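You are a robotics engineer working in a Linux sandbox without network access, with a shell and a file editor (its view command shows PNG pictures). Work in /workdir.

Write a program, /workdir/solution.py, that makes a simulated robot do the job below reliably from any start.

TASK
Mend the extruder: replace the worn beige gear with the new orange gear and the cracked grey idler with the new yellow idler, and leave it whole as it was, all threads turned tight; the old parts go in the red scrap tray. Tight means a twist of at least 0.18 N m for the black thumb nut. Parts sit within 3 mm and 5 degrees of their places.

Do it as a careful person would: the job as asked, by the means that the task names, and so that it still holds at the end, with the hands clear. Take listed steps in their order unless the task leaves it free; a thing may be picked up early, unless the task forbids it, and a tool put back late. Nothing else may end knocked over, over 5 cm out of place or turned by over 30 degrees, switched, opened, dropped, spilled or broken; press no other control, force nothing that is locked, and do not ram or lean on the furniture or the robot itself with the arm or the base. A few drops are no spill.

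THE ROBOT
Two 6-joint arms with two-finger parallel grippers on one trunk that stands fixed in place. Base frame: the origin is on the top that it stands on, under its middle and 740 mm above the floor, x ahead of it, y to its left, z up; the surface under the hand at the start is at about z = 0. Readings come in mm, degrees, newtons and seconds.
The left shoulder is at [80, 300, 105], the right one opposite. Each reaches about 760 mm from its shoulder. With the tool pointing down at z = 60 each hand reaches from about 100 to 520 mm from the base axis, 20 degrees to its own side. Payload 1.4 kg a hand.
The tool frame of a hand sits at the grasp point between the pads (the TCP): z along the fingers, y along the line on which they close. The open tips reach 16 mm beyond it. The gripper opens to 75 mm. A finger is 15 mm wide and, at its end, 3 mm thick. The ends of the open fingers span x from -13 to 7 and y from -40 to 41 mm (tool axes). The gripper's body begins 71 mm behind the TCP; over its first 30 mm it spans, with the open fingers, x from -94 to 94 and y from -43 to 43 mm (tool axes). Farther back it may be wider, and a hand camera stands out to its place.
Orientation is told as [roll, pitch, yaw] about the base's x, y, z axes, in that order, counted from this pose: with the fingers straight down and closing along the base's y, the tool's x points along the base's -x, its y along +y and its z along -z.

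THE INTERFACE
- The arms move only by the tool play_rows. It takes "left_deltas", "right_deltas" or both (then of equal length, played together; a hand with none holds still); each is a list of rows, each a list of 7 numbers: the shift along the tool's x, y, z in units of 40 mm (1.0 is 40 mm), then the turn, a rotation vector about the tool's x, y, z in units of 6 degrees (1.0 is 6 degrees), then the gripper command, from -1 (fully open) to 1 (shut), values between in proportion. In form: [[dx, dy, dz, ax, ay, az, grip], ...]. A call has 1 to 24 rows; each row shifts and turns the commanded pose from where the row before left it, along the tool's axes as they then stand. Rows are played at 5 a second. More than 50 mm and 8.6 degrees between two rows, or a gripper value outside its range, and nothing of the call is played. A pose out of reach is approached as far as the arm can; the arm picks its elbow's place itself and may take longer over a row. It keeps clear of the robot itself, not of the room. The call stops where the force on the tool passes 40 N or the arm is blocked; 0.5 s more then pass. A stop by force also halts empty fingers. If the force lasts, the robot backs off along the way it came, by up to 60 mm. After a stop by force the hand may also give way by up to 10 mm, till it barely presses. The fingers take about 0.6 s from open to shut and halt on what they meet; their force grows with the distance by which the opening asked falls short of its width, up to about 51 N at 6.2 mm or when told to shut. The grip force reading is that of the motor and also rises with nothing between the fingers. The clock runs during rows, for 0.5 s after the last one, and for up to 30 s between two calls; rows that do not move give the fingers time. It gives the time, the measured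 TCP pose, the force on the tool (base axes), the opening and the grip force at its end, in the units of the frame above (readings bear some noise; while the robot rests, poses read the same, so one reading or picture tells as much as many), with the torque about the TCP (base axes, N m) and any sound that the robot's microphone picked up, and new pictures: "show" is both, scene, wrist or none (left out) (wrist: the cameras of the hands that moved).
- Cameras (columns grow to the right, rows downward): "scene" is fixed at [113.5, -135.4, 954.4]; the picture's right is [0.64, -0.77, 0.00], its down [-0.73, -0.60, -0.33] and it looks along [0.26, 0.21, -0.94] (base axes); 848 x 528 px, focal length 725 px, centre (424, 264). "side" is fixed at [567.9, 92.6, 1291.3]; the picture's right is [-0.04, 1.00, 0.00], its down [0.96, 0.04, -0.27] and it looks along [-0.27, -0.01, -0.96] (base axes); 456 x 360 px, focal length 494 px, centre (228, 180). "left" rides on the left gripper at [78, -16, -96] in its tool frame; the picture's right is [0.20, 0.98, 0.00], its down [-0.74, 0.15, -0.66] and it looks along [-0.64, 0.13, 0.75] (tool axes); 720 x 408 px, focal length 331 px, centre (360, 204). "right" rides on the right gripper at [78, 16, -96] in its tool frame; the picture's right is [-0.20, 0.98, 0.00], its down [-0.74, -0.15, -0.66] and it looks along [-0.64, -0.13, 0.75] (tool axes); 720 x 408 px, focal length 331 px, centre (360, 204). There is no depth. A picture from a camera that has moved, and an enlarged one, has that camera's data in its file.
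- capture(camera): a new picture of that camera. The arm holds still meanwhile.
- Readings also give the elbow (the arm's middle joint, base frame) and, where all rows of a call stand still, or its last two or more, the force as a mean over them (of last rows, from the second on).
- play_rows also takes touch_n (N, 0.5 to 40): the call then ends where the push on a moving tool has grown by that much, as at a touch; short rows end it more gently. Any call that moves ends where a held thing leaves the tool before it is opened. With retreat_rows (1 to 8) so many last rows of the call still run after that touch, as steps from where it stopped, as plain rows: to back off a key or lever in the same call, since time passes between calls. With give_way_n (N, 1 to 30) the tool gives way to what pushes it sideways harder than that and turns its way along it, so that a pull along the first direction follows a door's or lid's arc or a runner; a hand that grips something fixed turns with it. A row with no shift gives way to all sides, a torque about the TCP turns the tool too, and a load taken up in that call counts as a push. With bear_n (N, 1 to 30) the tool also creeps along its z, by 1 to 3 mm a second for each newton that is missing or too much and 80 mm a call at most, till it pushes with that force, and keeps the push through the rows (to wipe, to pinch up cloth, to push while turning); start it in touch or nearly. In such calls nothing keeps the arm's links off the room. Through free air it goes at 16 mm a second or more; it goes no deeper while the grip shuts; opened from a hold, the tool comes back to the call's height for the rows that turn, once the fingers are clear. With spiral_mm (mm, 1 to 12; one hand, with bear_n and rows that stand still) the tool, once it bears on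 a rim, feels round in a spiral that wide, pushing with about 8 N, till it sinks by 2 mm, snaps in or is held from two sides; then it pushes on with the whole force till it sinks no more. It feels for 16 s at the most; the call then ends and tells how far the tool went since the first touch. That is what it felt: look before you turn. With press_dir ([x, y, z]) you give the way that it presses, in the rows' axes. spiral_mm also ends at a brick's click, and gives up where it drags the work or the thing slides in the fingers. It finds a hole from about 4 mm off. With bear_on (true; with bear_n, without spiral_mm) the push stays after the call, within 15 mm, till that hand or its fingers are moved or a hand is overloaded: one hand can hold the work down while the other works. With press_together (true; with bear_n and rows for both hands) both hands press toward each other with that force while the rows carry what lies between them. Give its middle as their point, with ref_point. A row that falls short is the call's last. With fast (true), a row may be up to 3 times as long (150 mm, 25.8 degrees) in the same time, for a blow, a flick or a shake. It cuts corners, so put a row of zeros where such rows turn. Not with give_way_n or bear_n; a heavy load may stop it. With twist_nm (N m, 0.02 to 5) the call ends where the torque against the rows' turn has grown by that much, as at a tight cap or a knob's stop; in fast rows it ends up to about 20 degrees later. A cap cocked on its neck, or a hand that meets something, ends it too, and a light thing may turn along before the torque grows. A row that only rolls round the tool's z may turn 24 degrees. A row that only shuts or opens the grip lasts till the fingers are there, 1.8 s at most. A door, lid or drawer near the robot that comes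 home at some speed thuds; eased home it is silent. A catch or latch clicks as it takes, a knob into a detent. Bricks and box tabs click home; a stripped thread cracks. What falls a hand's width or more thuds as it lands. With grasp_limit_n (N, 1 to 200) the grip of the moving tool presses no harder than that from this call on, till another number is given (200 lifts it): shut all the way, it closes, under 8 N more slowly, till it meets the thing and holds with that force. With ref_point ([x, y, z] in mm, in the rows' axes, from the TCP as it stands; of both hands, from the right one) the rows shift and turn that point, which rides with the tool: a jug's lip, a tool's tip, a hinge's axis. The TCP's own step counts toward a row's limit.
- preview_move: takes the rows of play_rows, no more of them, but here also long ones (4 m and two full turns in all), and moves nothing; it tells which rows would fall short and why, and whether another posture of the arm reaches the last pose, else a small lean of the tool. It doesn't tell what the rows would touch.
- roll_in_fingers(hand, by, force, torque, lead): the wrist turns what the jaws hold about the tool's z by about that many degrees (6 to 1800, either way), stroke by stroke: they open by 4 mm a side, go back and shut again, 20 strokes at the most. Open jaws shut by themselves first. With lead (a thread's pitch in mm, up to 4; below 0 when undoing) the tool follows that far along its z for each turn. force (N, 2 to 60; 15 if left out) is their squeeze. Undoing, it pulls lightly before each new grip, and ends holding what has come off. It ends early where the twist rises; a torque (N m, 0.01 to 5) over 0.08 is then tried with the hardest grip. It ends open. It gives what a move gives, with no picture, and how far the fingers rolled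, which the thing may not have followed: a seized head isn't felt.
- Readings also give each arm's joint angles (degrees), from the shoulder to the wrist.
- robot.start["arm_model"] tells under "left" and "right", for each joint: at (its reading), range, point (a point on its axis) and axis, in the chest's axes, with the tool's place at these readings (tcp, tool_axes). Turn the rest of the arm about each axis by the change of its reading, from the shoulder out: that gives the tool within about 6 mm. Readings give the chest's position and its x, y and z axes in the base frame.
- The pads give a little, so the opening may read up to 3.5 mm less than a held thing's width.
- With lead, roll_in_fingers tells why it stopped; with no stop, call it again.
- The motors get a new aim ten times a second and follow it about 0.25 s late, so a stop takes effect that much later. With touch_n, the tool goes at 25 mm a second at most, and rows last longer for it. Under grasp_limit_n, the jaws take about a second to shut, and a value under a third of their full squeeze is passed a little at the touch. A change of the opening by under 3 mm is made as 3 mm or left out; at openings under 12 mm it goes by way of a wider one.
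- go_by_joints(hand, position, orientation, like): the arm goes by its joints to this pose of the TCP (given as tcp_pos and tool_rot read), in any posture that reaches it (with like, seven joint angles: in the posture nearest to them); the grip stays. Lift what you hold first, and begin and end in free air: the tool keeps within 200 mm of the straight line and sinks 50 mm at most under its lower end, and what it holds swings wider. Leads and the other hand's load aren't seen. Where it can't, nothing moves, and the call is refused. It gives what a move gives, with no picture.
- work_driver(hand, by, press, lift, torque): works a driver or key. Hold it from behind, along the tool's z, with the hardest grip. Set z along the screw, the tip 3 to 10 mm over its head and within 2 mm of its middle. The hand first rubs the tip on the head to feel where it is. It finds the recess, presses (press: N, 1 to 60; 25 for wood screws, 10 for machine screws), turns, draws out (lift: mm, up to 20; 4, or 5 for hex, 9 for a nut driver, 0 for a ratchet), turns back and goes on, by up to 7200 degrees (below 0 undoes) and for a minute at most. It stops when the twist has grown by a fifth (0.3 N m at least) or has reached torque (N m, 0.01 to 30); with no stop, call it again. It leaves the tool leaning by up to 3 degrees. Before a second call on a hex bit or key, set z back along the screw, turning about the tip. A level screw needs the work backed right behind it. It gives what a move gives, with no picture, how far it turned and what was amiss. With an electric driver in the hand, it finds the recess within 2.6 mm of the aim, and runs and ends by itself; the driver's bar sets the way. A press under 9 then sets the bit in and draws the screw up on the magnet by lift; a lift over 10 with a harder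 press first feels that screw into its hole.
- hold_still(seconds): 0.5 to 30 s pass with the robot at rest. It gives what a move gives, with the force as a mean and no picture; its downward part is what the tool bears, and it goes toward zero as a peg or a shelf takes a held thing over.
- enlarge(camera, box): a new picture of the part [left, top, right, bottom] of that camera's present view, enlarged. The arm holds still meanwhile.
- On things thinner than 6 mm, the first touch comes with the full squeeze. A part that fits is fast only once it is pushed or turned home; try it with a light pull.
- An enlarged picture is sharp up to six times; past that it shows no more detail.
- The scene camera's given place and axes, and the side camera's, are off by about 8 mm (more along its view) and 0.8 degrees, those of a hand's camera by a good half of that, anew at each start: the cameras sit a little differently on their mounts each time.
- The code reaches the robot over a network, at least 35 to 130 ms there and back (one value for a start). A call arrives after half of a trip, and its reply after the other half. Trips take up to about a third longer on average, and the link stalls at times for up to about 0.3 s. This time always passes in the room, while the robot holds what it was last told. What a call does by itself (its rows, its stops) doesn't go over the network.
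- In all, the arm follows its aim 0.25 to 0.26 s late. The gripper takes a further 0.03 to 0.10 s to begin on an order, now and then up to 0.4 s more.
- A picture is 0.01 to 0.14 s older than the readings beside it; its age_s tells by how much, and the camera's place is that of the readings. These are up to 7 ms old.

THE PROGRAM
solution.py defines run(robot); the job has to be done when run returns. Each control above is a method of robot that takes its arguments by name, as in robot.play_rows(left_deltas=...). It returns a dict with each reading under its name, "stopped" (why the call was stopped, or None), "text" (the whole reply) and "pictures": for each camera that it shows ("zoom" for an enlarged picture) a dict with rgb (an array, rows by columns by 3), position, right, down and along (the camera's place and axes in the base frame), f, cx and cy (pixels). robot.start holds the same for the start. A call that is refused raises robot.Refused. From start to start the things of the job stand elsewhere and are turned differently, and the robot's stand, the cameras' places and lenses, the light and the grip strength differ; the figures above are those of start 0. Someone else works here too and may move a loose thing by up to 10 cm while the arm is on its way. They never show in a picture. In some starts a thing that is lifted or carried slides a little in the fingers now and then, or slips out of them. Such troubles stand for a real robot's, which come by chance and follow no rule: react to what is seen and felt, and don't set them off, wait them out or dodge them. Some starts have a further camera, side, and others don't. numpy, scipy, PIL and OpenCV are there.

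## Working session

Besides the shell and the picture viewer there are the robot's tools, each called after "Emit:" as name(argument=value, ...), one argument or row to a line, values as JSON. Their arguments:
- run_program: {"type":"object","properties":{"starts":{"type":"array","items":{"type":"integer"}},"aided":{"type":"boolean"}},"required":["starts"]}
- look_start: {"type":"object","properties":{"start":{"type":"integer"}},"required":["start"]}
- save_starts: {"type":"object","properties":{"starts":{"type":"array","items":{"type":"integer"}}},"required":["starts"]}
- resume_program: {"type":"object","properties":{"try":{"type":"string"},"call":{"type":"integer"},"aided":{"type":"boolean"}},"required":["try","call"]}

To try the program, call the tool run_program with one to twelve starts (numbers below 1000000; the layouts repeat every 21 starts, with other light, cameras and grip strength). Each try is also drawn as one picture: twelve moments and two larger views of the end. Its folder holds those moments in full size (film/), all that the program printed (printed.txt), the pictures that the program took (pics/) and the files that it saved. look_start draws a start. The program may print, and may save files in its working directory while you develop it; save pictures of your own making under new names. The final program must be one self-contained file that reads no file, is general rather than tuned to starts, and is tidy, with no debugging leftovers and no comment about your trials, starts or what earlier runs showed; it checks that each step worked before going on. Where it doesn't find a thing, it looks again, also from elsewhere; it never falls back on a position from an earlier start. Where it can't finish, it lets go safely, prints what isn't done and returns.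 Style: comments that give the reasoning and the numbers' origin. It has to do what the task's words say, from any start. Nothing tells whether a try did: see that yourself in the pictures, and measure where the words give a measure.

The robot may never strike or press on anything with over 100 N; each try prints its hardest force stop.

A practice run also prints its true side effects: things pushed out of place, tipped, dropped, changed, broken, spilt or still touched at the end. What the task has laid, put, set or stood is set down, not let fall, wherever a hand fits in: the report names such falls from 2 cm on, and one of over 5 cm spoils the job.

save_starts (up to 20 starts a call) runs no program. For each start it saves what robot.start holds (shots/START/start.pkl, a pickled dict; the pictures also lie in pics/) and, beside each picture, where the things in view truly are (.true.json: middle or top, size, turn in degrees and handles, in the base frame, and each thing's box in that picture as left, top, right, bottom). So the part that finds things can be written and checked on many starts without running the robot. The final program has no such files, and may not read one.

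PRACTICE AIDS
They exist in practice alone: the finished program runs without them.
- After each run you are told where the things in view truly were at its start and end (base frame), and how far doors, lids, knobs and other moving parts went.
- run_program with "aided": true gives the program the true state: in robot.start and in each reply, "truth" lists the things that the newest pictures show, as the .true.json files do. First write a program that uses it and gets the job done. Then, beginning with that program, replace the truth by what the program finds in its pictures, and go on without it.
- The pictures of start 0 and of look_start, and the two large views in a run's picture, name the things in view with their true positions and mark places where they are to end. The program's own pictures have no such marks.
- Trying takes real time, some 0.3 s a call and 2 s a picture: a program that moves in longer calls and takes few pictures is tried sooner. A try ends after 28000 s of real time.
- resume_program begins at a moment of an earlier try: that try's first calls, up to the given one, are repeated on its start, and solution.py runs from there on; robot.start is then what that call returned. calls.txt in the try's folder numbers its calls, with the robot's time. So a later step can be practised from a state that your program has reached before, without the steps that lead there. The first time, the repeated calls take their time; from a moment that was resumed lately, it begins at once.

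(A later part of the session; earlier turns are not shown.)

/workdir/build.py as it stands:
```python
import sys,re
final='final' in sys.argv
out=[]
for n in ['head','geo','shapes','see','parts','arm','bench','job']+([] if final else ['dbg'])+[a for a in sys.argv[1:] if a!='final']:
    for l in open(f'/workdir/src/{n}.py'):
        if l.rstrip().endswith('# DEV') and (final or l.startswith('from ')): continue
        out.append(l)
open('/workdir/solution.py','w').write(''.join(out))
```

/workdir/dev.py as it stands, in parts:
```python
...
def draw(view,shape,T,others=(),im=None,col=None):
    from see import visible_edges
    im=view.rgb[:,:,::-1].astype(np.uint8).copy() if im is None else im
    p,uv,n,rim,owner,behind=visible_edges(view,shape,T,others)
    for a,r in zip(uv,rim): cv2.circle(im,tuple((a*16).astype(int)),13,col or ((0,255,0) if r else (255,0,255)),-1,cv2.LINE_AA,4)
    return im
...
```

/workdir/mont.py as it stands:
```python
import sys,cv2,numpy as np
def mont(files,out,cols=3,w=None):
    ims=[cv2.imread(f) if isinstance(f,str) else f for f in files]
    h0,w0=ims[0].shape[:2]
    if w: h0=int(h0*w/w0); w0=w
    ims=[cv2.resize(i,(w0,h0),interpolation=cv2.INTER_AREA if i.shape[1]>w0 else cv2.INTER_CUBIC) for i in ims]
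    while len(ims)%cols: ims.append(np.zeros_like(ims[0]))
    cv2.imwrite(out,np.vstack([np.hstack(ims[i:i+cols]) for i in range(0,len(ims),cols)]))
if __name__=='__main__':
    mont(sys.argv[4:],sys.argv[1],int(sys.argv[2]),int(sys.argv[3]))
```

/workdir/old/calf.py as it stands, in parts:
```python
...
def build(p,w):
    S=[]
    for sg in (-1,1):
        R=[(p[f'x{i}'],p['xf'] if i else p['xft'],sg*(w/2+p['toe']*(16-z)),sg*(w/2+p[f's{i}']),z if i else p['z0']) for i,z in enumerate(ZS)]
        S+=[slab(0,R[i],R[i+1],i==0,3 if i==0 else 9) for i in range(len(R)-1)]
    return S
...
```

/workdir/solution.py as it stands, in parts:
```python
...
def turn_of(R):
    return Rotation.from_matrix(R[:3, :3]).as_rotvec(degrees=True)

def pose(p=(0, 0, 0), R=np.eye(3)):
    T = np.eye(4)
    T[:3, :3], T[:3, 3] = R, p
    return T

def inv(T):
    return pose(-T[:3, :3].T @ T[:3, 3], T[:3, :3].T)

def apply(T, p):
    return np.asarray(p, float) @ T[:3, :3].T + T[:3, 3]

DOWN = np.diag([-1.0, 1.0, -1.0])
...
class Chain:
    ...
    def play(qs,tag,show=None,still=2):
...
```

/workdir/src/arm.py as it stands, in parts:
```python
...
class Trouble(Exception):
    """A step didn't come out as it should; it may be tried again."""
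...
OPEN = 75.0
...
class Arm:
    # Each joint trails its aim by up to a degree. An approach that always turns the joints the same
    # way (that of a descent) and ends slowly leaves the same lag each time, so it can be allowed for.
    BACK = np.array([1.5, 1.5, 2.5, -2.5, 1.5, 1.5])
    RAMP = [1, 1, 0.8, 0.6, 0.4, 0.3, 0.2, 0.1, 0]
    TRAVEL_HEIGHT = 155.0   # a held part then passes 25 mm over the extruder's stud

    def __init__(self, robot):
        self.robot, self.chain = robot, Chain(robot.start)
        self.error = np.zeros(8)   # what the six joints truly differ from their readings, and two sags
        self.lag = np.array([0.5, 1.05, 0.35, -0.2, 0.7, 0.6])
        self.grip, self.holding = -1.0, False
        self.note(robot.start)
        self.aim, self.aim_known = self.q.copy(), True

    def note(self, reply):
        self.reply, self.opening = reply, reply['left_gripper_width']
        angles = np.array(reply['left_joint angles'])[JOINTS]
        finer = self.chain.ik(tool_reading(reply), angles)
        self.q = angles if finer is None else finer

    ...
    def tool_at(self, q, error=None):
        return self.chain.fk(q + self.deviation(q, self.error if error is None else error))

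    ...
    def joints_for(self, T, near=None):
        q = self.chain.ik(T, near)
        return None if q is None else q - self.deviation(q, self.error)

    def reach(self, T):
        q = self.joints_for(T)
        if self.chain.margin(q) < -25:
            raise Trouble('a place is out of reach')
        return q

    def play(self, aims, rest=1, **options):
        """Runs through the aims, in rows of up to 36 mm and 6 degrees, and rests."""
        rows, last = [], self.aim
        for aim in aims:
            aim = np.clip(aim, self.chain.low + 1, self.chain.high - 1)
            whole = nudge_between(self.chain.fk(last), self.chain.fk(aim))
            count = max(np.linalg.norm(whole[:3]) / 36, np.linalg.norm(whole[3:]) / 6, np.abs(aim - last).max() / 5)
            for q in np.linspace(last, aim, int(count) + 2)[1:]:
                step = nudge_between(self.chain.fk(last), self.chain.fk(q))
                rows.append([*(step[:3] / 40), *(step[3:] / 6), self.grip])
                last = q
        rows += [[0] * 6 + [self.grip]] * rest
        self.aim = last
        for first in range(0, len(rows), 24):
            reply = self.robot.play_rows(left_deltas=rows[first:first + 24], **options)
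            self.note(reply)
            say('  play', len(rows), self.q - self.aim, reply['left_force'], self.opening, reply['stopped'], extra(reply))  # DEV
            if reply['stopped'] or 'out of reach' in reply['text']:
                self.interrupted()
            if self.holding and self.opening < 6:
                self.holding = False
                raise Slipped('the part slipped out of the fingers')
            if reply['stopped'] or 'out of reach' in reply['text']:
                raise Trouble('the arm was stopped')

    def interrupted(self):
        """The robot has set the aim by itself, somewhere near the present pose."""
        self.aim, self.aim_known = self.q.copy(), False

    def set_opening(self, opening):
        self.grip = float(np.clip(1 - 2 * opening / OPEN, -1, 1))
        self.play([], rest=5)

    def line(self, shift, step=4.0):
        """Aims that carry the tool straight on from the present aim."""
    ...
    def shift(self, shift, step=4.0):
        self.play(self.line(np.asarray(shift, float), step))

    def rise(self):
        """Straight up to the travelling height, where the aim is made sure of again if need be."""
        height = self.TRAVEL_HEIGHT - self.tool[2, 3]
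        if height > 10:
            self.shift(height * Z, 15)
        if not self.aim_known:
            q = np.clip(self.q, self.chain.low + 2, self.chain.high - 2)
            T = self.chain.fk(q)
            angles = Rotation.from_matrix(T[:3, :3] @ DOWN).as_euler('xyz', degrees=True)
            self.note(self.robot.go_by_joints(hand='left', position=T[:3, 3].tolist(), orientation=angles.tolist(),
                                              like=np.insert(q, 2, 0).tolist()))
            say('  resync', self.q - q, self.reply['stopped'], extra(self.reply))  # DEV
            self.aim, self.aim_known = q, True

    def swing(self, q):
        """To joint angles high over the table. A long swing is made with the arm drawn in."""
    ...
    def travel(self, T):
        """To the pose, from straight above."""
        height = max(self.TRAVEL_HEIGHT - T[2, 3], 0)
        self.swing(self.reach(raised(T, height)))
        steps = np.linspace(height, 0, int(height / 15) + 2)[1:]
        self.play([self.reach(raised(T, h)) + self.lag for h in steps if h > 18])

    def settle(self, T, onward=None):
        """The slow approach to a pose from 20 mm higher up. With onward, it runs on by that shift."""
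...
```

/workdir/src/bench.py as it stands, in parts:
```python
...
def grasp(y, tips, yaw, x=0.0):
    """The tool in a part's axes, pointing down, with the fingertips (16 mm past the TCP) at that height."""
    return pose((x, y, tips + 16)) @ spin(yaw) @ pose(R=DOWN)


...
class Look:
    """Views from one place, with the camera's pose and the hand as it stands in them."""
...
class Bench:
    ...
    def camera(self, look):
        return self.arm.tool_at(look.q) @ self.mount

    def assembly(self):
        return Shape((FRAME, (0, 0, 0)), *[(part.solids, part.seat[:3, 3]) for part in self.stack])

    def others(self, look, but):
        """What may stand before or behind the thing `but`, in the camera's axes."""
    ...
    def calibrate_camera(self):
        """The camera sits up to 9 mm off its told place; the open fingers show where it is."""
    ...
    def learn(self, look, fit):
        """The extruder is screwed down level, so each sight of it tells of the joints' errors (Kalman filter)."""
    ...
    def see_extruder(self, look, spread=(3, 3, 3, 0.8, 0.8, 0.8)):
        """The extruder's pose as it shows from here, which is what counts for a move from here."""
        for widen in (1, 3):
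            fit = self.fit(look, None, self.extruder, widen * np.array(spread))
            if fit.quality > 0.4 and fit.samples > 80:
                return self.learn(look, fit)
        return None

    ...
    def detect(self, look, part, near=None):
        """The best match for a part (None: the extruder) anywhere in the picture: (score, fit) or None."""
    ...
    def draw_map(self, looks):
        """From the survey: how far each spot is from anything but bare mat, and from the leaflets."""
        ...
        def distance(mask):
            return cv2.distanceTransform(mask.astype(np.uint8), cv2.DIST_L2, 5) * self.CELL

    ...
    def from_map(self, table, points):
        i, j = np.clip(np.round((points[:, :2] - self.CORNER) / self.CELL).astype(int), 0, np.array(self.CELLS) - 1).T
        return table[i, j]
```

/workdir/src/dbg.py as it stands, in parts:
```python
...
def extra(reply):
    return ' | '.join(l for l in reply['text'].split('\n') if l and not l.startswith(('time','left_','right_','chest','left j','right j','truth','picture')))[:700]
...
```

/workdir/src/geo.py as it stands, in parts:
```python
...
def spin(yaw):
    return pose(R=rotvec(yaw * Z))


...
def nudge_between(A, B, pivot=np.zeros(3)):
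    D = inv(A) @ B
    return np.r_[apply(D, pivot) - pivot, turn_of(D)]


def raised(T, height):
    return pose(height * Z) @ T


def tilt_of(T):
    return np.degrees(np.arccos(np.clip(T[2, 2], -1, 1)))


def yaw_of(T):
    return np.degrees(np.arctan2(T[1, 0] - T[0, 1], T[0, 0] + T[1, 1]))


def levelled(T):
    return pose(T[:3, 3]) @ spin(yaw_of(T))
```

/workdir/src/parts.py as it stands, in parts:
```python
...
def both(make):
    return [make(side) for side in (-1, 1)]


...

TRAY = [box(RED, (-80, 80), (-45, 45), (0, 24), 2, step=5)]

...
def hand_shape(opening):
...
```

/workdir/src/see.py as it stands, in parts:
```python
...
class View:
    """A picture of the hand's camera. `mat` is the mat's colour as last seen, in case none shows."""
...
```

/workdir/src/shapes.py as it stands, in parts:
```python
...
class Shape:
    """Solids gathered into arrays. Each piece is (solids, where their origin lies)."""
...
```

View /workdir/v/m1.png

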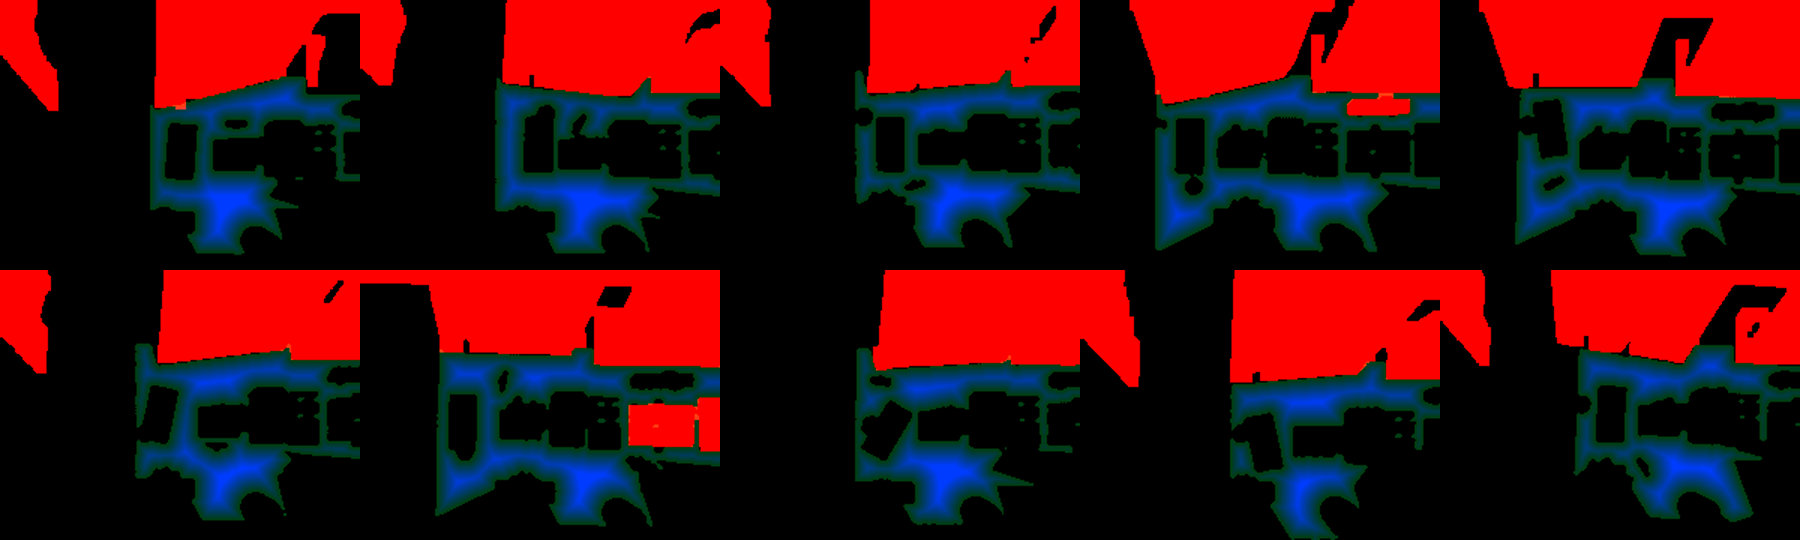

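```bash
cd /workdir && cat > src/head.py <<'EOF'
"""Mends the extruder with the left arm and its hand camera.

The thumb nut and the cover come off and are laid aside, the old idler and gear go in the scrap tray,
the new ones go on, and the cover and the nut go back. The arm's readings are some degrees off, so
each grasp and each fit is lined up by what the camera shows of the fingers, the part and its place.
"""
EOF
python3 - <<'EOF'
s=open('src/parts.py').read()
s=s.replace("TRAY = [box(RED, (-80, 80), (-45, 45), (0, 24), 2, step=5)]",
"""TRAY = [box(RED, (-84, 84), (-49, 49), (0, 24), 2, step=5)]
TRAY_WALLS = Shape(([*both(lambda side: box(RED, sorted((78 * side, 84 * side)), (-49, 49), (0, 24))),
                     *both(lambda side: box(RED, (-84, 84), sorted((43 * side, 49 * side)), (0, 24)))], (0, 0, 0)))
TRAY_FLOOR = 4.0""")
open('src/parts.py','w').write(s)
EOF
cat > src/job.py <<'EOF'
from bench import *  # DEV


# ------------------------------------------------------------------------------------------------
# The job
# ------------------------------------------------------------------------------------------------

# Joints 2 to 6 for looking round, with the camera 320 mm up; the others show what the first hides.
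SURVEYS = [(-20, 100, 85, 105, -60), (-10, 90, 85, 105, -75), (-30, 110, 85, 105, -60)]
HOVER = 25.0   # over a grasp, the fingertips are then at least 12 mm above the part
CAMERA_BODY = box(BLACK, (60, 97), (-36, 4), (-116, -76), step=20).edges[:, 0]


class Job:
    def __init__(self, robot):
        self.robot, self.arm = robot, Arm(robot)
        self.bench = Bench(robot, self.arm)
        self.surveys = 0

    # --- choosing poses

    def clearance(self, T, opening, but):
        """The least gap between the hand at T and what stands on the bench, other than the part `but`."""
        bench = self.bench
        hand = apply(T, np.r_[hand_shape(opening).points[::5], CAMERA_BODY])
        # The leaflets lean back by 27 degrees; 20 are counted on.
        gaps = [bench.from_map(bench.leaflets, hand - np.outer(hand[:, 2], 0.36 * X)) - 5,
                np.linalg.norm(hand[:, :2], axis=1) - 65,                            # the robot's mast
                np.linalg.norm((hand - self.arm.chain.base)[:, :2], axis=1) - 50]    # the arm's foot
        things = [(bench.assembly(), bench.extruder), (TRAY_WALLS, bench.tray.pose)]
        things += [(part.shape, part.pose) for part in bench.parts if part is not but]
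        gaps += [shape.distance(apply(inv(at), hand)) for shape, at in things if at is not None]
        return min(gap.min() for gap in gaps)

    def strain(self, T, opening, but=None):
        """A cost for being near the joints' limits or near other things; inf where it can't be done."""
        margin = min(self.arm.chain.margin(self.arm.joints_for(raised(T, h))) for h in (0, HOVER))
        if margin < 2:
            return np.inf
        gap = 20 if opening is None else self.clearance(T, opening, but)
        return np.inf if gap < -3 else max(0, 8 - margin) + max(0, 12 - gap) * 0.7

    def cheapest(self, options, opening, but=None):
        """Of options (cost, tool pose, anything), the one of least cost and strain."""
        best, least = None, np.inf
        for option in sorted(options, key=lambda o: o[0]):
            if option[0] >= least:
                break
            total = option[0] + self.strain(option[1], opening(option) if callable(opening) else opening, but)
            if total < least:
                best, least = option, total
        return best

    def at_seat(self, part, in_hand, extruder):
        """The tool's pose with the held part in its seat, or None if the arm can't get there."""
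        options = []
        for yaw in (0, 90, -90, 180) if part.is_round else (0,):
            options.append((abs(yaw) / 30, extruder @ part.seat @ spin(yaw) @ inv(in_hand), yaw))
        return self.cheapest(options, None)

    # --- finding things

    def survey(self):
        posture = SURVEYS[self.surveys % len(SURVEYS)]
        self.surveys += 1
        self.arm.swing(np.array([self.arm.aim[0], *posture]))
        self.arm.set_opening(3)
        looks = []
        for bearing in np.linspace(-75, 75, 6) * (1 if self.arm.aim[0] < 0 else -1):
            self.arm.play([np.array([bearing, *posture])], rest=2)
            looks.append(self.bench.look())
        return looks

    def best_sight(self, looks, part):
        QUIET[0] = True  # DEV
        score, look, fit = max(((s, look, fit) for look in looks for s, fit in [self.bench.detect(look, part)]),
                               key=lambda found: found[0])
        QUIET[0] = False  # DEV
        say('sight', part and part.name, score, fit and fit.pose[:3, 3], fit and (yaw_of(fit.pose), tilt_of(fit.pose)))  # DEV
        return (look, fit) if score > 0.4 else (None, None)

    def take_stock(self):
        """Finds the extruder, the tray and the spares, and calibrates the camera and the arm."""
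        arm, bench = self.arm, self.bench
        arm.play([np.array([0, 0, 85, 84, 90, 0])])   # back from the leaflet, which may stand close
        for bearing in (0, -30, 30):
            arm.play([np.array([bearing, *SURVEYS[0]])], rest=2)
            if bench.calibrate_camera():
                break
        looks = []
        for _ in SURVEYS:
            looks += self.survey()
            look, fit = self.best_sight(looks, None)
            if fit:
                break
        else:
            raise Trouble('the extruder was not found')
        bench.learn(look, fit)
        for other in looks:
            if other is not look:
                bench.see_extruder(other, (8, 8, 8, 2, 2, 2))
        bench.draw_map(looks)
        # Near sights with the wrist turned different ways tell the joints' errors apart.
        arm.set_opening(OPEN)
        for yaw, y in ((0, 0), (-45, 0), (-90, -20)):
            T = bench.extruder @ grasp(y, 130, yaw)
            if self.strain(T, OPEN) < 10 or yaw == -90:
                arm.travel(T)
                arm.settle(T)
                bench.see_extruder(bench.look(), (8, 8, 8, 2, 2, 2))
        bench.draw_map(looks)
        for part in (bench.tray, bench.new_gear, bench.new_idler):
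            fit = self.best_sight(looks, part)[1]
            part.pose = fit and fit.pose

    def look_down_on(self, part):
        """Goes over where the part was last seen and looks for it there."""
        middle = apply(part.pose, part.shape.middle)
        options = [(abs((yaw - yaw_of(self.arm.tool @ pose(R=DOWN)) + 180) % 360 - 180) / 90,
                    pose(middle * [1, 1, 0]) @ grasp(0, 118, yaw)) for yaw in range(0, 360, 30)]
        choice = self.cheapest(options, OPEN, part)
        if choice is None:
            return None
        self.arm.travel(choice[1])
        self.arm.set_opening(OPEN)
        self.arm.settle(choice[1])
        score, fit = self.bench.detect(self.bench.look(), part, middle)
        say('down on', part.name, score, fit and fit.pose[:3, 3], fit and (yaw_of(fit.pose), tilt_of(fit.pose)))  # DEV
        return fit.pose if score > 0.4 else None

    def find(self, part):
        """A loose thing may have been moved since it was seen; if it isn't near, the bench is searched."""
        for _ in range(len(SURVEYS) + 1):
            if part.pose is not None:
                part.pose = self.look_down_on(part)
                if part.pose is not None:
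                    return
            fit = self.best_sight(self.survey(), part)[1]
            part.pose = fit and fit.pose
        raise Trouble(f'the {part.name} was not found')

    # --- taking a part

    def choose_grasp(self, part, T, to_seat):
        """The grasp of a part at T: (cost, tool pose, grasp in the part's axes, width, yaw of a round part)."""
        options = []
        for G, width, cost in part.grasps:
            if to_seat and self.at_seat(part, inv(G), self.bench.extruder) is None:
                cost += 5   # it would have to be laid down and taken anew
            for yaw in range(0, 360, 15) if part.is_round else (0,):
                tool = T @ spin(yaw) @ G
                away = abs((yaw_of(tool @ pose(R=DOWN)) - yaw_of(self.arm.tool @ pose(R=DOWN)) + 180) % 360 - 180)
                options.append((cost + part.is_round * away / 90, tool, G, width, yaw))
        choice = self.cheapest(options, lambda option: min(option[3] + 16, OPEN), part)
        if choice is None:
            raise Trouble(f'there is no room to grasp the {part.name}')
        return choice

    def reach_for(self, part, to_seat=False):
        """Brings the open fingers round the part. Gives the grasp and its width."""
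        arm, bench = self.arm, self.bench
        seated = part in bench.stack
        if seated:
            G, width, _ = min(part.grasps, key=lambda g: g[2] + self.strain(bench.extruder @ part.seat @ g[0], None))
            T = bench.extruder @ part.seat
        else:
            self.find(part)
            _, _, G, width, yaw = self.choose_grasp(part, part.pose, to_seat)
            T = part.pose @ spin(yaw)
        back = pose((0, 0, -HOVER))
        arm.travel(T @ G @ back)
        arm.set_opening(min(width + 16, OPEN))
        for _ in range(5):
            arm.settle(T @ G @ back)
            look = bench.look(apply(T, part.shape.points))
            if seated:
                extruder = bench.see_extruder(look)
                if extruder is None:
                    raise Trouble('the extruder does not look as it should')
                T = extruder @ part.seat
            else:
                fit = bench.fit(look, part, T, [4, 4, 4, 4, 4, 0.01 if part.is_round else 4])
                if fit.quality < 0.45 or fit.match < 0.6:
                    raise Trouble(f'the {part.name} is not where it was')
                T = part.pose = fit.pose if tilt_of(fit.pose) > 5 else levelled(fit.pose)
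            miss = nudge_between(T @ G @ back, arm.tool)
            say('  hover miss', miss)  # DEV
            if np.abs(miss[:2]).max() < 1.5 and np.abs(miss[2:]).max() < 2.5:
                break
        arm.settle(T @ G @ back, onward=HOVER * (T @ G)[:3, 2])
        miss = nudge_between(T @ G, arm.tool)
        say('  grasp miss', miss)  # DEV
        return G, width

    def take(self, part, to_seat=False):
        arm, bench = self.arm, self.bench
        G, width = self.reach_for(part, to_seat)
        arm.set_opening(0)
        say('  width', arm.opening)  # DEV
        if not width - 5 < arm.opening < width + 3:
            raise Trouble(f'the fingers did not close on the {part.name}')
        self.lift_off(part, G)

    def lift_off(self, part, G):
        arm, bench = self.arm, self.bench
        arm.holding, bench.held, bench.in_hand = True, part, inv(G)
        if part in bench.stack:
            bench.stack.remove(part)
            arm.shift((part.entry + 6) * Z, 3)
        else:
            arm.shift(25 * Z)
        arm.rise()
        part.pose = None
        self.check_hold(bench.look(apply(arm.tool @ bench.in_hand, part.shape.points)))

    def check_hold(self, look):
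        """How the part sits in the fingers. They centre and square it, but it can slide and swivel between them."""
        bench, part = self.bench, self.bench.held
        across = np.abs(bench.in_hand[1, :3])
        spread = np.r_[4 - 3.2 * across, 1.2 + 5 * across]
        if part.is_round:
            spread[5] = 0.01
        tool = self.arm.tool_at(look.q)
        fit = bench.fit(look, part, tool @ bench.in_hand, spread)
        if fit.quality > 0.4:
            bench.in_hand = inv(tool) @ fit.pose
        say('  in hand', part.name, bench.in_hand[:3, 3], turn_of(bench.in_hand @ part.grasps[0][0]))  # DEV
        return fit.quality > 0.4

    # --- laying a part down

    def let_go(self):
        arm, bench = self.arm, self.bench
        arm.holding, bench.held = False, None
        arm.set_opening(min(arm.opening + 16, OPEN))
        arm.shift(-HOVER * arm.tool[:3, 2])

    def set_down(self, T):
        """Lowers the held part till it stands, with the tool near T, and lets go."""
        arm, bench, part = self.arm, self.bench, self.bench.held
        arm.settle(raised(T, 8), onward=-12 * Z)
        for _ in range(4):
            # Once the part stands, the arm stays behind its aim.
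            behind = (arm.tool - arm.tool_at(arm.aim - arm.lag))[2, 3]
            say('  set down', behind, arm.tool[2, 3] - T[2, 3])  # DEV
            if behind > 3:
                break
            arm.shift(-4 * Z, 2)
        arm.shift(max(behind - 2, 0) * Z)
        part.pose = levelled(arm.tool @ bench.in_hand)
        self.let_go()

    def lay_aside(self):
        """Onto bare mat near the extruder, turned so that it can be taken up for its seat."""
        arm, bench, part = self.arm, self.bench, self.bench.held
        cells = np.argwhere(bench.room[::2, ::2] > part.radius + 12) * 2
        spots = np.c_[cells * bench.CELL + bench.CORNER, np.zeros(len(cells))]
        room = bench.room[tuple(cells.T)]
        for other in bench.parts:
            if other.pose is not None:
                gap = np.linalg.norm((spots - apply(other.pose, other.shape.middle))[:, :2], axis=1) - other.radius
                room = np.minimum(room, gap)
        out = np.linalg.norm(spots - arm.chain.base, axis=1)
        costs = (np.linalg.norm(spots - bench.extruder[:3, 3], axis=1) / 100 + np.abs(out - 260) / 60
                 + np.maximum(part.radius + 35 - room, 0) / 8)
        options = []
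        for k in np.argsort(costs)[:40]:
            if room[k] > part.radius + 12:
                for yaw in range(-180, 180, 30):
                    lying = pose(spots[k]) @ spin(yaw_of(bench.extruder) + yaw) @ pose(-part.shape.middle * [1, 1, 0])
                    options.append((costs[k] + abs(yaw) / 90, lying @ inv(bench.in_hand)))
        choice = self.cheapest(options, min(arm.opening + 16, OPEN), part)
        if choice is None:
            raise Trouble(f'there is no room to lay the {part.name} down')
        say('aside', part.name, choice[0], choice[1][:3, 3])  # DEV
        arm.travel(raised(choice[1], 8))
        self.set_down(choice[1])

    def scrap(self, part, x):
        arm, bench = self.arm, self.bench
        self.find(bench.tray)
        tray = levelled(bench.tray.pose)
        tray = tray @ spin(180 * (tray[0, 0] < 0))
        tray[2, 3] = 0
        bench.tray.pose = tray
        self.take(part)
        options = [(abs(yaw) / 90, tray @ pose((x, 0, TRAY_FLOOR)) @ spin(yaw) @ inv(bench.in_hand))
                   for yaw in range(-180, 180, 30 if part.is_round else 180)]
        choice = self.cheapest(options, min(arm.opening + 16, OPEN), part)
        if choice is None:
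            raise Trouble(f'the {part.name} can not be brought into the tray')
        arm.travel(raised(choice[1], 8))
        self.set_down(choice[1])
        bench.look(apply(part.pose, part.shape.points))  # DEV

    # --- fitting a part

    def line_up(self, part, height):
        """Hovers with the part over its seat till the camera shows them in line. Gives the seated tool pose."""
        arm, bench = self.arm, self.bench
        _, T, yaw = self.at_seat(part, bench.in_hand, bench.extruder)
        arm.travel(raised(T, height))
        for _ in range(6):
            arm.settle(raised(T, height))
            look = bench.look(apply(arm.tool @ bench.in_hand, part.shape.points))
            self.check_hold(look)
            extruder = bench.see_extruder(look, (2, 2, 2, 0.6, 0.6, 0.6))
            if extruder is None:
                raise Trouble('the extruder does not look as it should')
            seat = extruder @ part.seat @ spin(yaw)
            T = seat @ inv(bench.in_hand)
            miss = nudge_between(raised(seat, height), arm.tool @ bench.in_hand)
            say('  line miss', miss)  # DEV
            if np.abs(miss[:2]).max() < 0.5 and np.abs(miss[3:]).max() < 1.0:
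                break
        return T

    def push_on(self, part):
        arm, bench = self.arm, self.bench
        height = part.entry + 4
        T = self.line_up(part, height)
        arm.settle(raised(T, height), onward=-12 * Z)
        aimed = height - 12
        for _ in range(12):
            now = arm.tool[2, 3] - T[2, 3]
            say('  push', aimed, now, nudge_between(T, arm.tool), arm.reply['left_force'])  # DEV
            if now - aimed > 8 or aimed < -3:
                break
            step = min(8, aimed + 4)
            arm.shift(-step * Z, 2)
            aimed -= step
        look = bench.look(apply(arm.tool @ bench.in_hand, part.shape.points))  # DEV
        self.check_hold(look)  # DEV
        e = bench.see_extruder(look)  # DEV
        say('  seated', e is not None and nudge_between(e @ part.seat, arm.tool @ bench.in_hand))  # DEV
        return now

    def install(self, part):
        arm, bench = self.arm, self.bench
        self.take(part, True)
        if self.at_seat(part, bench.in_hand, bench.extruder) is None:
            self.lay_aside()
            self.take(part, True)
        for _ in range(3):
            now = self.push_on(part)
            if now < 2.5 or part is bench.nut:
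                break
            arm.shift((part.entry + 10 - now) * Z)
        else:
            raise Trouble(f'the {part.name} does not go on')
        if part is bench.nut:
            arm.holding = False
            for _ in range(3):
                self.roll(by=1800, force=20, lead=1.5, torque=0.25)
                if 'twist' in arm.reply['text']:
                    break
        self.let_go()
        bench.stack.append(part)
        bench.see_extruder(bench.look(apply(bench.extruder @ part.seat, part.shape.points)))

    # --- the nut

    def roll(self, **how):
        self.arm.note(self.robot.roll_in_fingers(hand='left', **how))
        say('roll', how, self.arm.tool[:3, 3], self.arm.opening, self.arm.reply['stopped'], extra(self.arm.reply))  # DEV
        self.arm.interrupted()

    def unscrew(self):
        arm, bench = self.arm, self.bench
        G, width = self.reach_for(bench.nut)
        for _ in range(5):
            self.roll(by=-1800, force=35, lead=-1.5)
            if arm.opening < width + 2:
                break
        arm.grip = 1.0
        self.lift_off(bench.nut, G)

    def mend(self):
        bench = self.bench
        self.take_stock()
        self.unscrew()
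        self.lay_aside()
        self.take(bench.cover)
        self.lay_aside()
        self.scrap(bench.old_idler, 28)
        self.scrap(bench.old_gear, -44)
        for part in (bench.new_gear, bench.new_idler, bench.cover, bench.nut):
            self.install(part)
        self.arm.rise()


def run(robot):
    try:
        Job(robot).mend()
    except Trouble as trouble:
        print('Not done:', trouble)
EOF
python3 build.py && python3 -c "import ast;ast.parse(open('solution.py').read())" && wc -l solution.py
```

```text
1280 solution.py
```

Emit:
run_program(
  starts=[0],
)

```text
start 0: the program ran to its end; ended at 134 s after 36 calls; force stops 1, the hardest at 40 N; side effects: ext nut is still touched; picture: runs/008_start0/film.png
truly, at the start (base frame, mm): orange gear middle [329.0, 250.0, 24.0], turned 66.0 degrees; yellow idler middle [376.0, 65.0, 6.0], turned 178.0 degrees; extruder cover middle [280.0, 70.0, 84.0], turned -90.0 degrees; black thumb nut middle [280.0, 80.0, 94.0], turned -90.0 degrees; worn beige gear middle [280.0, 80.0, 67.0], turned -90.0 degrees; cracked grey idler middle [280.0, 105.0, 73.0], turned -90.0 degrees; red scrap tray top [295.0, -78.0, 4.0], turned -90.0 degrees; stepper driver middle [340.0, -228.0, 18.0], turned -90.0 degrees; fan bridge middle [425.0, -380.0, 23.0], turned -90.0 degrees; bridge rest middle [425.0, -380.0, 6.0], turned -90.0 degrees; stepper driver middle [290.0, -228.0, 18.0], turned -90.0 degrees; spares board middle [291.0, 244.0, 11.0], turned -95.0 degrees; stepper driver middle [340.0, -176.0, 18.0], turned -90.0 degrees; driver holder middle [290.0, -202.0, 6.0], turned -90.0 degrees; stepper driver middle [290.0, -176.0, 18.0], turned -90.0 degrees; controller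 leaflet middle [579.0, -380.0, 133.0], turned -90.0 degrees
truly, at the end (base frame, mm): orange gear middle [329.0, 250.0, 24.0], turned 66.0 degrees; yellow idler middle [376.0, 65.0, 6.0], turned 178.0 degrees; extruder cover middle [279.0, 70.0, 84.0], turned -91.0 degrees; black thumb nut middle [280.0, 80.0, 95.0], turned -8.0 degrees; worn beige gear middle [280.0, 80.0, 67.0], turned -90.0 degrees; cracked grey idler middle [280.0, 105.0, 73.0], turned -90.0 degrees; red scrap tray top [295.0, -78.0, 4.0], turned -90.0 degrees; stepper driver middle [340.0, -228.0, 18.0], turned -90.0 degrees; fan bridge middle [425.0, -380.0, 23.0], turned -90.0 degrees; bridge rest middle [425.0, -380.0, 6.0], turned -90.0 degrees; stepper driver middle [290.0, -228.0, 18.0], turned -90.0 degrees; stepper driver middle [340.0, -176.0, 18.0], turned -90.0 degrees; driver holder middle [290.0, -202.0, 6.0], turned -90.0 degrees; stepper driver middle [290.0, -176.0, 18.0], turned -90.0 degrees; red scrap tray middle [295.0, -78.0, 12.0], turned -90.0 degrees; spares board middle [291.0, 244.0, 11.0], turned -95.0 degrees
Not done: the arm was stopped
```

```bash
cd /workdir
cat > ov.py <<'EOF'
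from dev import *
import bench as B, arm as A
from bench import *
from mont import mont
for m in (A,B): m.say=lambda *a:None; m.shown=lambda *a:None
class R: pass
def mk():
    r=R(); r.start=pickle.load(open('/workdir/shots/0/start.pkl','rb')); return Bench(r,Arm(r))
def rd(run): return run if '/' in run else sorted(glob.glob(f'/workdir/runs/{run}*'))[-1]
def load(run,n,b=None):
    """bench restored to the state of that look"""
    d=pickle.load(open(f'{rd(run)}/look{n:03d}.pkl','rb')); b=b or mk()
    V=[View(dict(rgb=rgb,f=f,cx=c[0]+.5,cy=c[1]+.5),mat) for rgb,f,c,mat in d['views']]
    l=Look(V[0],d['q'],d['opening']); l.views=V; l.cam=d['camera']; b.camera=lambda look:look.cam
    P={p.name:p for p in b.parts}; b.mount=d['mount']; b.extruder=d['extruder']; b.stack=[P[k] for k in d['stack']]
    b.held=P.get(d['held']); b.in_hand=d['in_hand']; b.arm.error=d['error']
    for k,v in d['poses'].items(): P[k].pose=v
    f=f'{rd(run)}/fits{n:03d}.pkl'; l.fits=pickle.load(open(f,'rb')) if os.path.exists(f) else {}
    return b,l
def overlay(b,l,plain=False):
    P={p.name:p for p in b.parts+[b.tray]}; out=[]
    for v in l.views:
        im=v.rgb[:,:,::-1].astype(np.uint8).copy()
        for k,(q,T) in ({} if plain else l.fits).items():
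            p=P.get(k); draw(v,p.shape if p else b.assembly(),T,b.others(l,p),im,(255,255,255) if p and k[:3]!='old' and len(l.fits)>1 else None)
        out.append(im)
    return out
if __name__=='__main__':
    ims=[]; run=sys.argv[1]; opt=[a for a in sys.argv[2:] if a[0]=='-']
    for a in sys.argv[2:]:
        if a[0]=='-': continue
        if 'start' in a: run=a; continue
        o=overlay(*load(run,int(a)),'-p' in opt); ims+=o[-1:] if '-z' in opt else o[:1] if '-w' in opt else o
    mont(ims,'/workdir/v/m1.png',2 if len(ims)<5 else 3,720 if len(ims)<5 else 600)
EOF
grep -v '^LOOK' runs/008_start0/log.txt | tail -n 45 | cut -c1-620; python3 ov.py 008 8 10 11
```

```text
  play 5 [ 0.18  0.18 -0.6  -0.39 -0.59  0.23] [3.3, -0.1, 2.6] 2.70 None 
  play 18 [-0.16 -0.17 -0.55 -0.44 -0.56  0.04] [2.2, 0.7, 0.4] 2.70 None 
  play 9 [ 0.59  0.18 -0.38 -0.1  -0.34  0.19] [-0.3, -1.1, 0.6] 2.70 None 
  play 9 [ 0.21  0.38 -0.35 -0.05  0.1   0.2 ] [-1.1, -1.5, -0.7] 2.70 None 
  play 9 [ 0.67  0.27 -0.42  0.06  0.51  0.44] [2.6, -2.0, 2.4] 2.70 None 
  play 9 [ 0.25  0.19 -0.48  0.03  0.45  0.32] [0.3, -1.5, -0.2] 2.70 None 
  play 9 [ 0.34  0.07 -0.72  0.03  0.62  0.44] [0.6, -0.6, -0.1] 2.70 None 
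sight None 0.81 [274.94  72.75  -2.39] (np.float64(-0.8301702184649412), np.float64(1.1833931106849278))
  learn [-1.36 -0.84  2.37  0.62 -1.01 -0.  ] -> [ 0.02  0.07 -0.04  0.17  1.02 -0.37 -0.   -0.  ] [274.94  72.75   0.  ]
  fit 3 extruder q 0.83 n 649 match 0.76 area 3691 [-0.42  3.1  -3.39  0.2   0.39  0.17]
  learn [ 0.38 -3.09  3.4  -0.2  -0.39 -0.17] -> [ 0.04 -0.4  -0.03  0.56  1.13  0.13  0.01 -0.  ] [281.46  76.32  -0.05]
  fit 4 extruder q 0.75 n 443 match 0.65 area 2283 [-2.68 -2.45 -3.45  4.8   0.41  0.69]
  learn [ 2.69  2.69  3.25 -4.8  -0.41 -0.69] -> [-0.03  0.44 -0.24 -0.03  0.82  0.52 -0.01 -0.  ] [281.13  80.5   -0.09]
  fit 5 extruder q 0.79 n 420 match 0.69 area 3952 [-0.63  5.55 -3.31  0.37  0.2   0.01]
  learn [ 0.61 -5.53  3.35 -0.37 -0.2  -0.01] -> [-0.05  0.09 -0.17  0.41  0.7   0.76  0.    0.  ] [282.7   77.03  -0.08]
  fit 6 extruder q 0.00 n 0 match 0.00 area 0 [0. 0. 0. 0. 0. 0.]
  fit 6 extruder q 0.00 n 0 match 0.00 area 0 [0. 0. 0. 0. 0. 0.]
  fit 7 extruder q 0.00 n 0 match 0.00 area 0 [ 0.  0. -0.  0.  0.  0.]
  fit 7 extruder q 0.00 n 0 match 0.00 area 0 [ 0.  0. -0.  0.  0.  0.]
  play 5 [ 0.21  0.05 -0.71  0.03  0.61  0.4 ] [2.6, -0.6, 0.8] 75.10 None 
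  play 32 [-14.85 -19.1   14.1   -0.74   3.25  -2.79] [-4.0, 3.2, -5.0] 75.10 None 
  play 32 [-0.2  -0.93  0.73 -0.15  0.41 -0.35] [-4.3, 6.3, -3.9] 75.10 None 
  play 1 [-0.2  -0.93  0.73 -0.15  0.41 -0.35] [-4.4, 5.2, -4.5] 75.10 None 
  play 10 [-0.59 -0.86 -1.26  0.89 -0.54 -0.44] [1.7, 0.9, 2.0] 75.10 None 
  fit 8 extruder q 0.82 n 500 match 0.92 area 17481 [-2.38 -0.09 -0.94 -0.61  0.57 -0.38]
  learn [ 2.37  0.09  0.97  0.61 -0.57  0.38] -> [-0.07  0.13 -0.33  0.64  0.9   0.89  0.06 -0.06] [280.73  79.24  -0.12]
sight scrap tray 0.71 [293.99 -84.74   3.94] (np.float64(-179.0961320910906), np.float64(4.478923732141827))
sight new gear 0.71 [330.75 249.34   2.35] (np.float64(3.6430434484031897), np.float64(5.238800989693848))
sight new idler 0.71 [383.16  67.43  -0.87] (np.float64(-90.50413800399937), np.float64(4.26243804439923))
  play 2 [ 0.33  0.96 -1.07  0.25  0.3   0.84] [2.4, -3.6, 2.1] 75.10 None 
  play 1 [ 0.32  0.98 -1.09  0.26  0.3   0.83] [2.4, -4.8, 1.2] 75.10 None 
  play 5 [ 0.17  1.03 -1.13  0.32  0.23  0.28] [2.7, -3.6, 2.2] 41.10 None 
  play 10 [-0.55 -0.22 -0.94  0.92 -0.62 -0.55] [1.6, -0.9, 1.4] 41.10 None 
  fit 9 extruder q 0.79 n 1110 match 0.83 area 20634 [-1.84 -0.56  0.18 -0.3   0.3  -0.43]
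  learn [ 1.84  0.57 -0.17  0.3  -0.3   0.43] -> [-0.07  0.18 -0.43  0.73  0.95  0.93  0.11 -0.08] [280.48  80.44   0.07]
  hover miss [ 0.86  0.84  4.    0.36  1.03 -0.34]
  play 10 [-0.49 -0.24 -0.96  0.72 -0.51 -0.53] [3.2, -2.2, 1.8] 41.10 None 
  fit 10 extruder q 0.81 n 1108 match 0.79 area 21021 [-1.4  -0.7   0.06 -0.17  0.3  -0.42]
  learn [ 1.4   0.71 -0.05  0.17 -0.3   0.42] -> [-0.07  0.19 -0.46  0.75  0.98  0.94  0.13 -0.09] [280.2   80.57   0.28]
  hover miss [-0.44  0.42  0.64 -0.15 -0.01 -0.01]
  play 20 [-0.58 -0.35 -0.91  0.73 -0.64 -0.6 ] [2.1, -1.4, 3.5] 41.10 None 
  grasp miss [ 0.21  0.01 -0.15  0.05 -0.11 -0.01]
roll {'by': -1800, 'force': 35, 'lead': -1.5} [281.5   82.09 106.27] 26.20 the grip shut on nothing fingers rolled: -88.0 | strokes: 3 | stopped: the grip shut on nothing
  play 8 [ 0.4  -0.02  4.   -3.7   0.74  0.91] [-6.4, 4.0, -14.1] 24.80 None 
  play 5 [ 1.23  4.6   8.7  -6.33  2.83  0.88] [-1.8, -1.1, -2.3] 25.20 stopped in row 5 (left hand): the force on the tool passed its limit at 40 N (the readings are from after the stop); the commanded pose is now the measured one stops so far: 1, the hardest at 40 N | stopped in row 5 (left hand): the force on the tool passed its limit at 40 N (the readings are from after the stop); the commanded pose is now the measured oneTraceback (most recent call last):
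  File "/workdir/ov.py", line 33, in <module>
    o=overlay(*load(run,int(a)),'-p' in opt); ims+=o[-1:] if '-z' in opt else o[:1] if '-w' in opt else o
               ~~~~^^^^^^^^^^^^
  File "/workdir/ov.py", line 12, in load
    d=pickle.load(open(f'{rd(run)}/look{n:03d}.pkl','rb')); b=b or mk()
                  ~~~~^^^^^^^^^^^^^^^^^^^^^^^^^^^^^^^^^^^
FileNotFoundError: [Errno 2] No such file or directory: '/workdir/runs/008_start0/look011.pkl'
```

View /workdir/v/m1.png

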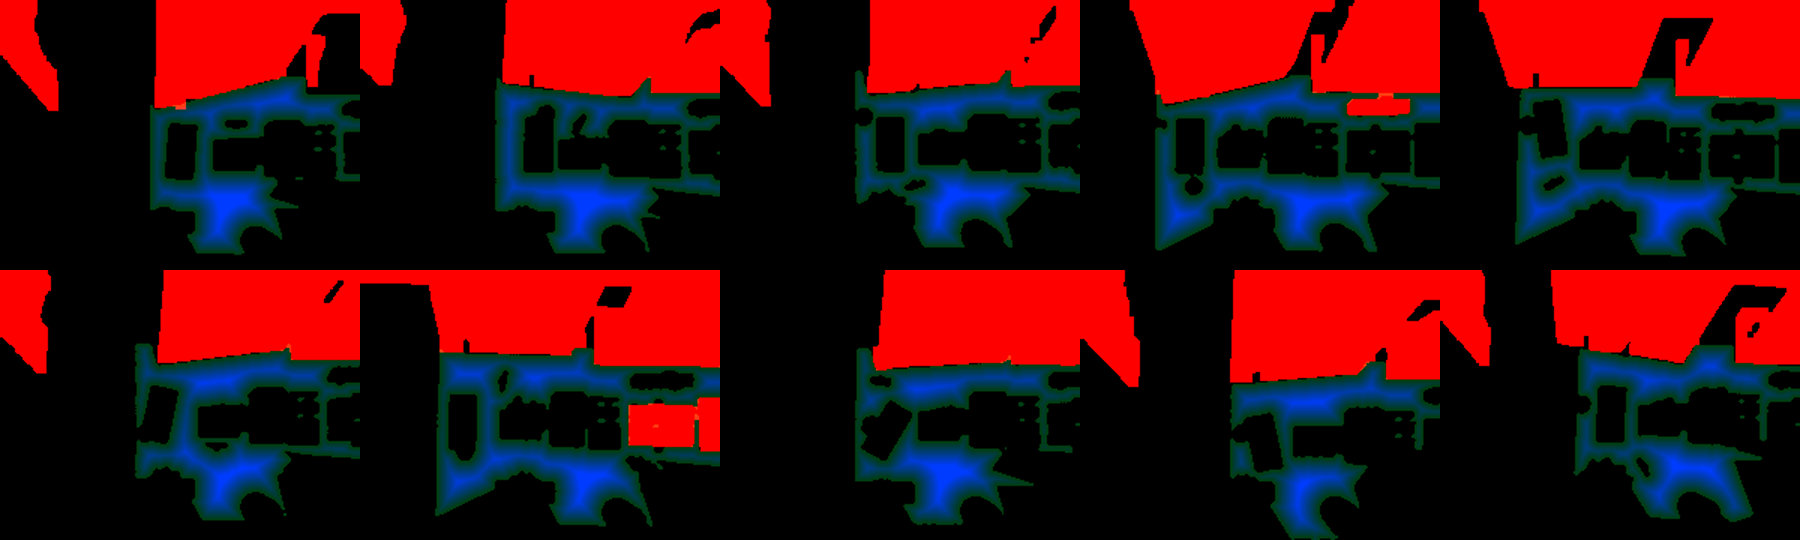

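```bash
cd /workdir && python3 ov.py 008 8 10 && tail -n 8 runs/008_start0/calls.txt | cut -c1-300; ls runs/008_start0/film
```

```text
29 48.5 s enlarge
30 51.2 s play_rows
31 51.3 s capture
32 51.4 s enlarge
33 56.1 s play_rows
34 129.5 s roll_in_fingers
35 131.7 s play_rows
36 133.7 s play_rows
00_0s.png
01_6s.png
02_13s.png
03_21s.png
04_26s.png
05_36s.png
06_36s.png
07_41s.png
08_48s.png
09_56s.png
10_129s.png
11_134s.png
```

View /workdir/v/m1.png

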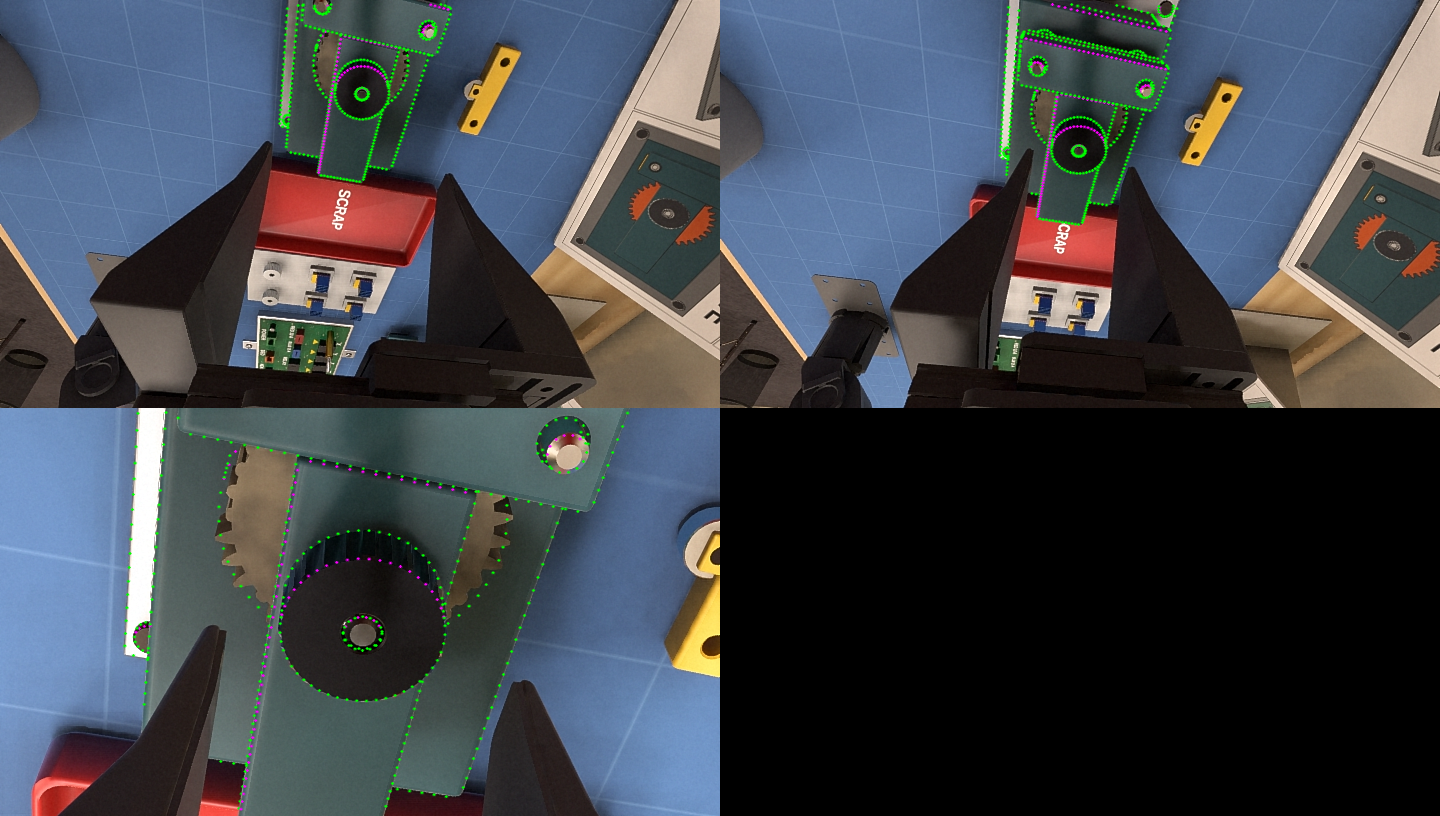

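View /workdir/runs/008_start0/film.png

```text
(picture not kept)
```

```bash
cd /workdir && python3 - <<'EOF'
s=open('src/arm.py').read()
s=s.replace("""    RAMP = [""","""    FRICTION = np.array([0.5, 0.5, 0.9, 0.6, 0.55, 0.55])
    RAMP = [""").replace("self.lag = np.array([0.5, 1.05, 0.35, -0.2, 0.7, 0.6])","self.lag = np.sign(self.BACK) * self.FRICTION")
s=s.replace("""    def rise(self):""","""    def follow(self, poses, **options):
        \"\"\"Along a path of close poses, with each joint's aim leading by its friction.\"\"\"
        qs = np.array([self.reach(T) for T in poses])
        lead = self.FRICTION * (np.tanh(np.gradient(qs, axis=0) / 0.03) - np.sign(self.BACK))
        self.play(qs + self.lag + lead, **options)

    def rise(self):""")
open('src/arm.py','w').write(s)
s=open('src/job.py').read()
s=s.replace("""        for yaw, y in ((0, 0), (-45, 0), (-90, -20)):
            T = bench.extruder @ grasp(y, 130, yaw)
            if self.strain(T, OPEN) < 10 or yaw == -90:
""","""        for wrist in (-80, 0, 80):
            T = self.over_stud(115, wrist)
            if self.strain(T, OPEN) < np.inf:
""")
s=s.replace("for h in (0, HOVER))","for h in (0, min(HOVER, max(130 - T[2, 3], 0))))")
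a=s.index("    def roll(self"); b=s.index("    def mend(self")
s=s[:a]+'''    def over_stud(self, tips, wrist):
        """The tool on the stud's axis, with the fingertips at that height and the last joint near that angle."""
        extruder = self.bench.extruder
        bearing = np.degrees(np.arctan2(*(extruder[:3, 3] - self.arm.chain.base)[1::-1]))
        return extruder @ grasp(0, tips, bearing - wrist - yaw_of(extruder))

    def stroke(self, tips, wrist, step=4.0, **options):
        n = int(abs(wrist[1] - wrist[0]) / step) + 1
        self.arm.follow([self.over_stud(*a) for a in zip(np.linspace(*tips, n), np.linspace(*wrist, n))], **options)
        say('  stroke', nudge_between(self.over_stud(tips[1], wrist[1]), self.arm.tool), self.arm.reply['left_ft_torque'])  # DEV

    def tips(self):
        return apply(inv(self.bench.extruder) @ self.arm.tool, 16 * Z)[2]

    def unscrew(self):
        arm, bench = self.arm, self.bench
        arm.set_opening(40)
        tips = 91.0
        T = self.over_stud(tips + HOVER, 90)
        arm.travel(T)
        for _ in range(2):
            arm.settle(T)
            bench.see_extruder(bench.look())
            T = self.over_stud(tips + HOVER, 90)
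        arm.settle(T, onward=-HOVER * Z)
        for k in range(24):
            arm.set_opening(0)
            say('  gripped', arm.opening, nudge_between(self.over_stud(tips, 90), arm.tool))  # DEV
            self.stroke((tips, tips + 0.75), (90, -90))
            before = self.tips()
            arm.shift(10 * Z, 2.5)
            say('  pull', k, before, self.tips(), arm.reply['left_force'], arm.opening)  # DEV
            if self.tips() - before > 5:
                break
            arm.shift(-10 * Z)
            arm.set_opening(40)
            look = bench.look(apply(bench.extruder @ bench.nut.seat, bench.nut.shape.points))
            say('  TRUTH', [(t['centre'], t['yaw']) for t in self.robot.capture(camera='left').get('truth', []) if 'black thumb' in t['name']])  # DEV
            bench.stack.remove(bench.nut)
            e = bench.see_extruder(look)
            fit = bench.fit(look, bench.nut, raised(e @ bench.nut.seat, tips - 91), [.2, .2, 2, .1, .1, .01])
            bench.stack.append(bench.nut)
            tips = 3 + (inv(e) @ fit.pose)[2, 3]
            say('  nut up', tips - 91)
            self.stroke((tips, tips), (-90, 90), 6)
        bench.in_hand = inv(bench.nut.grasps[0][0])
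        self.lift_off(bench.nut, bench.nut.grasps[0][0])

'''+s[b:]
s=s.replace("""            for _ in range(3):
                self.roll(by=1800, force=20, lead=1.5, torque=0.25)
                if 'twist' in arm.reply['text']:
                    break
""","")
open('src/job.py','w').write(s)
EOF
python3 build.py
```

```text
(no output)
```

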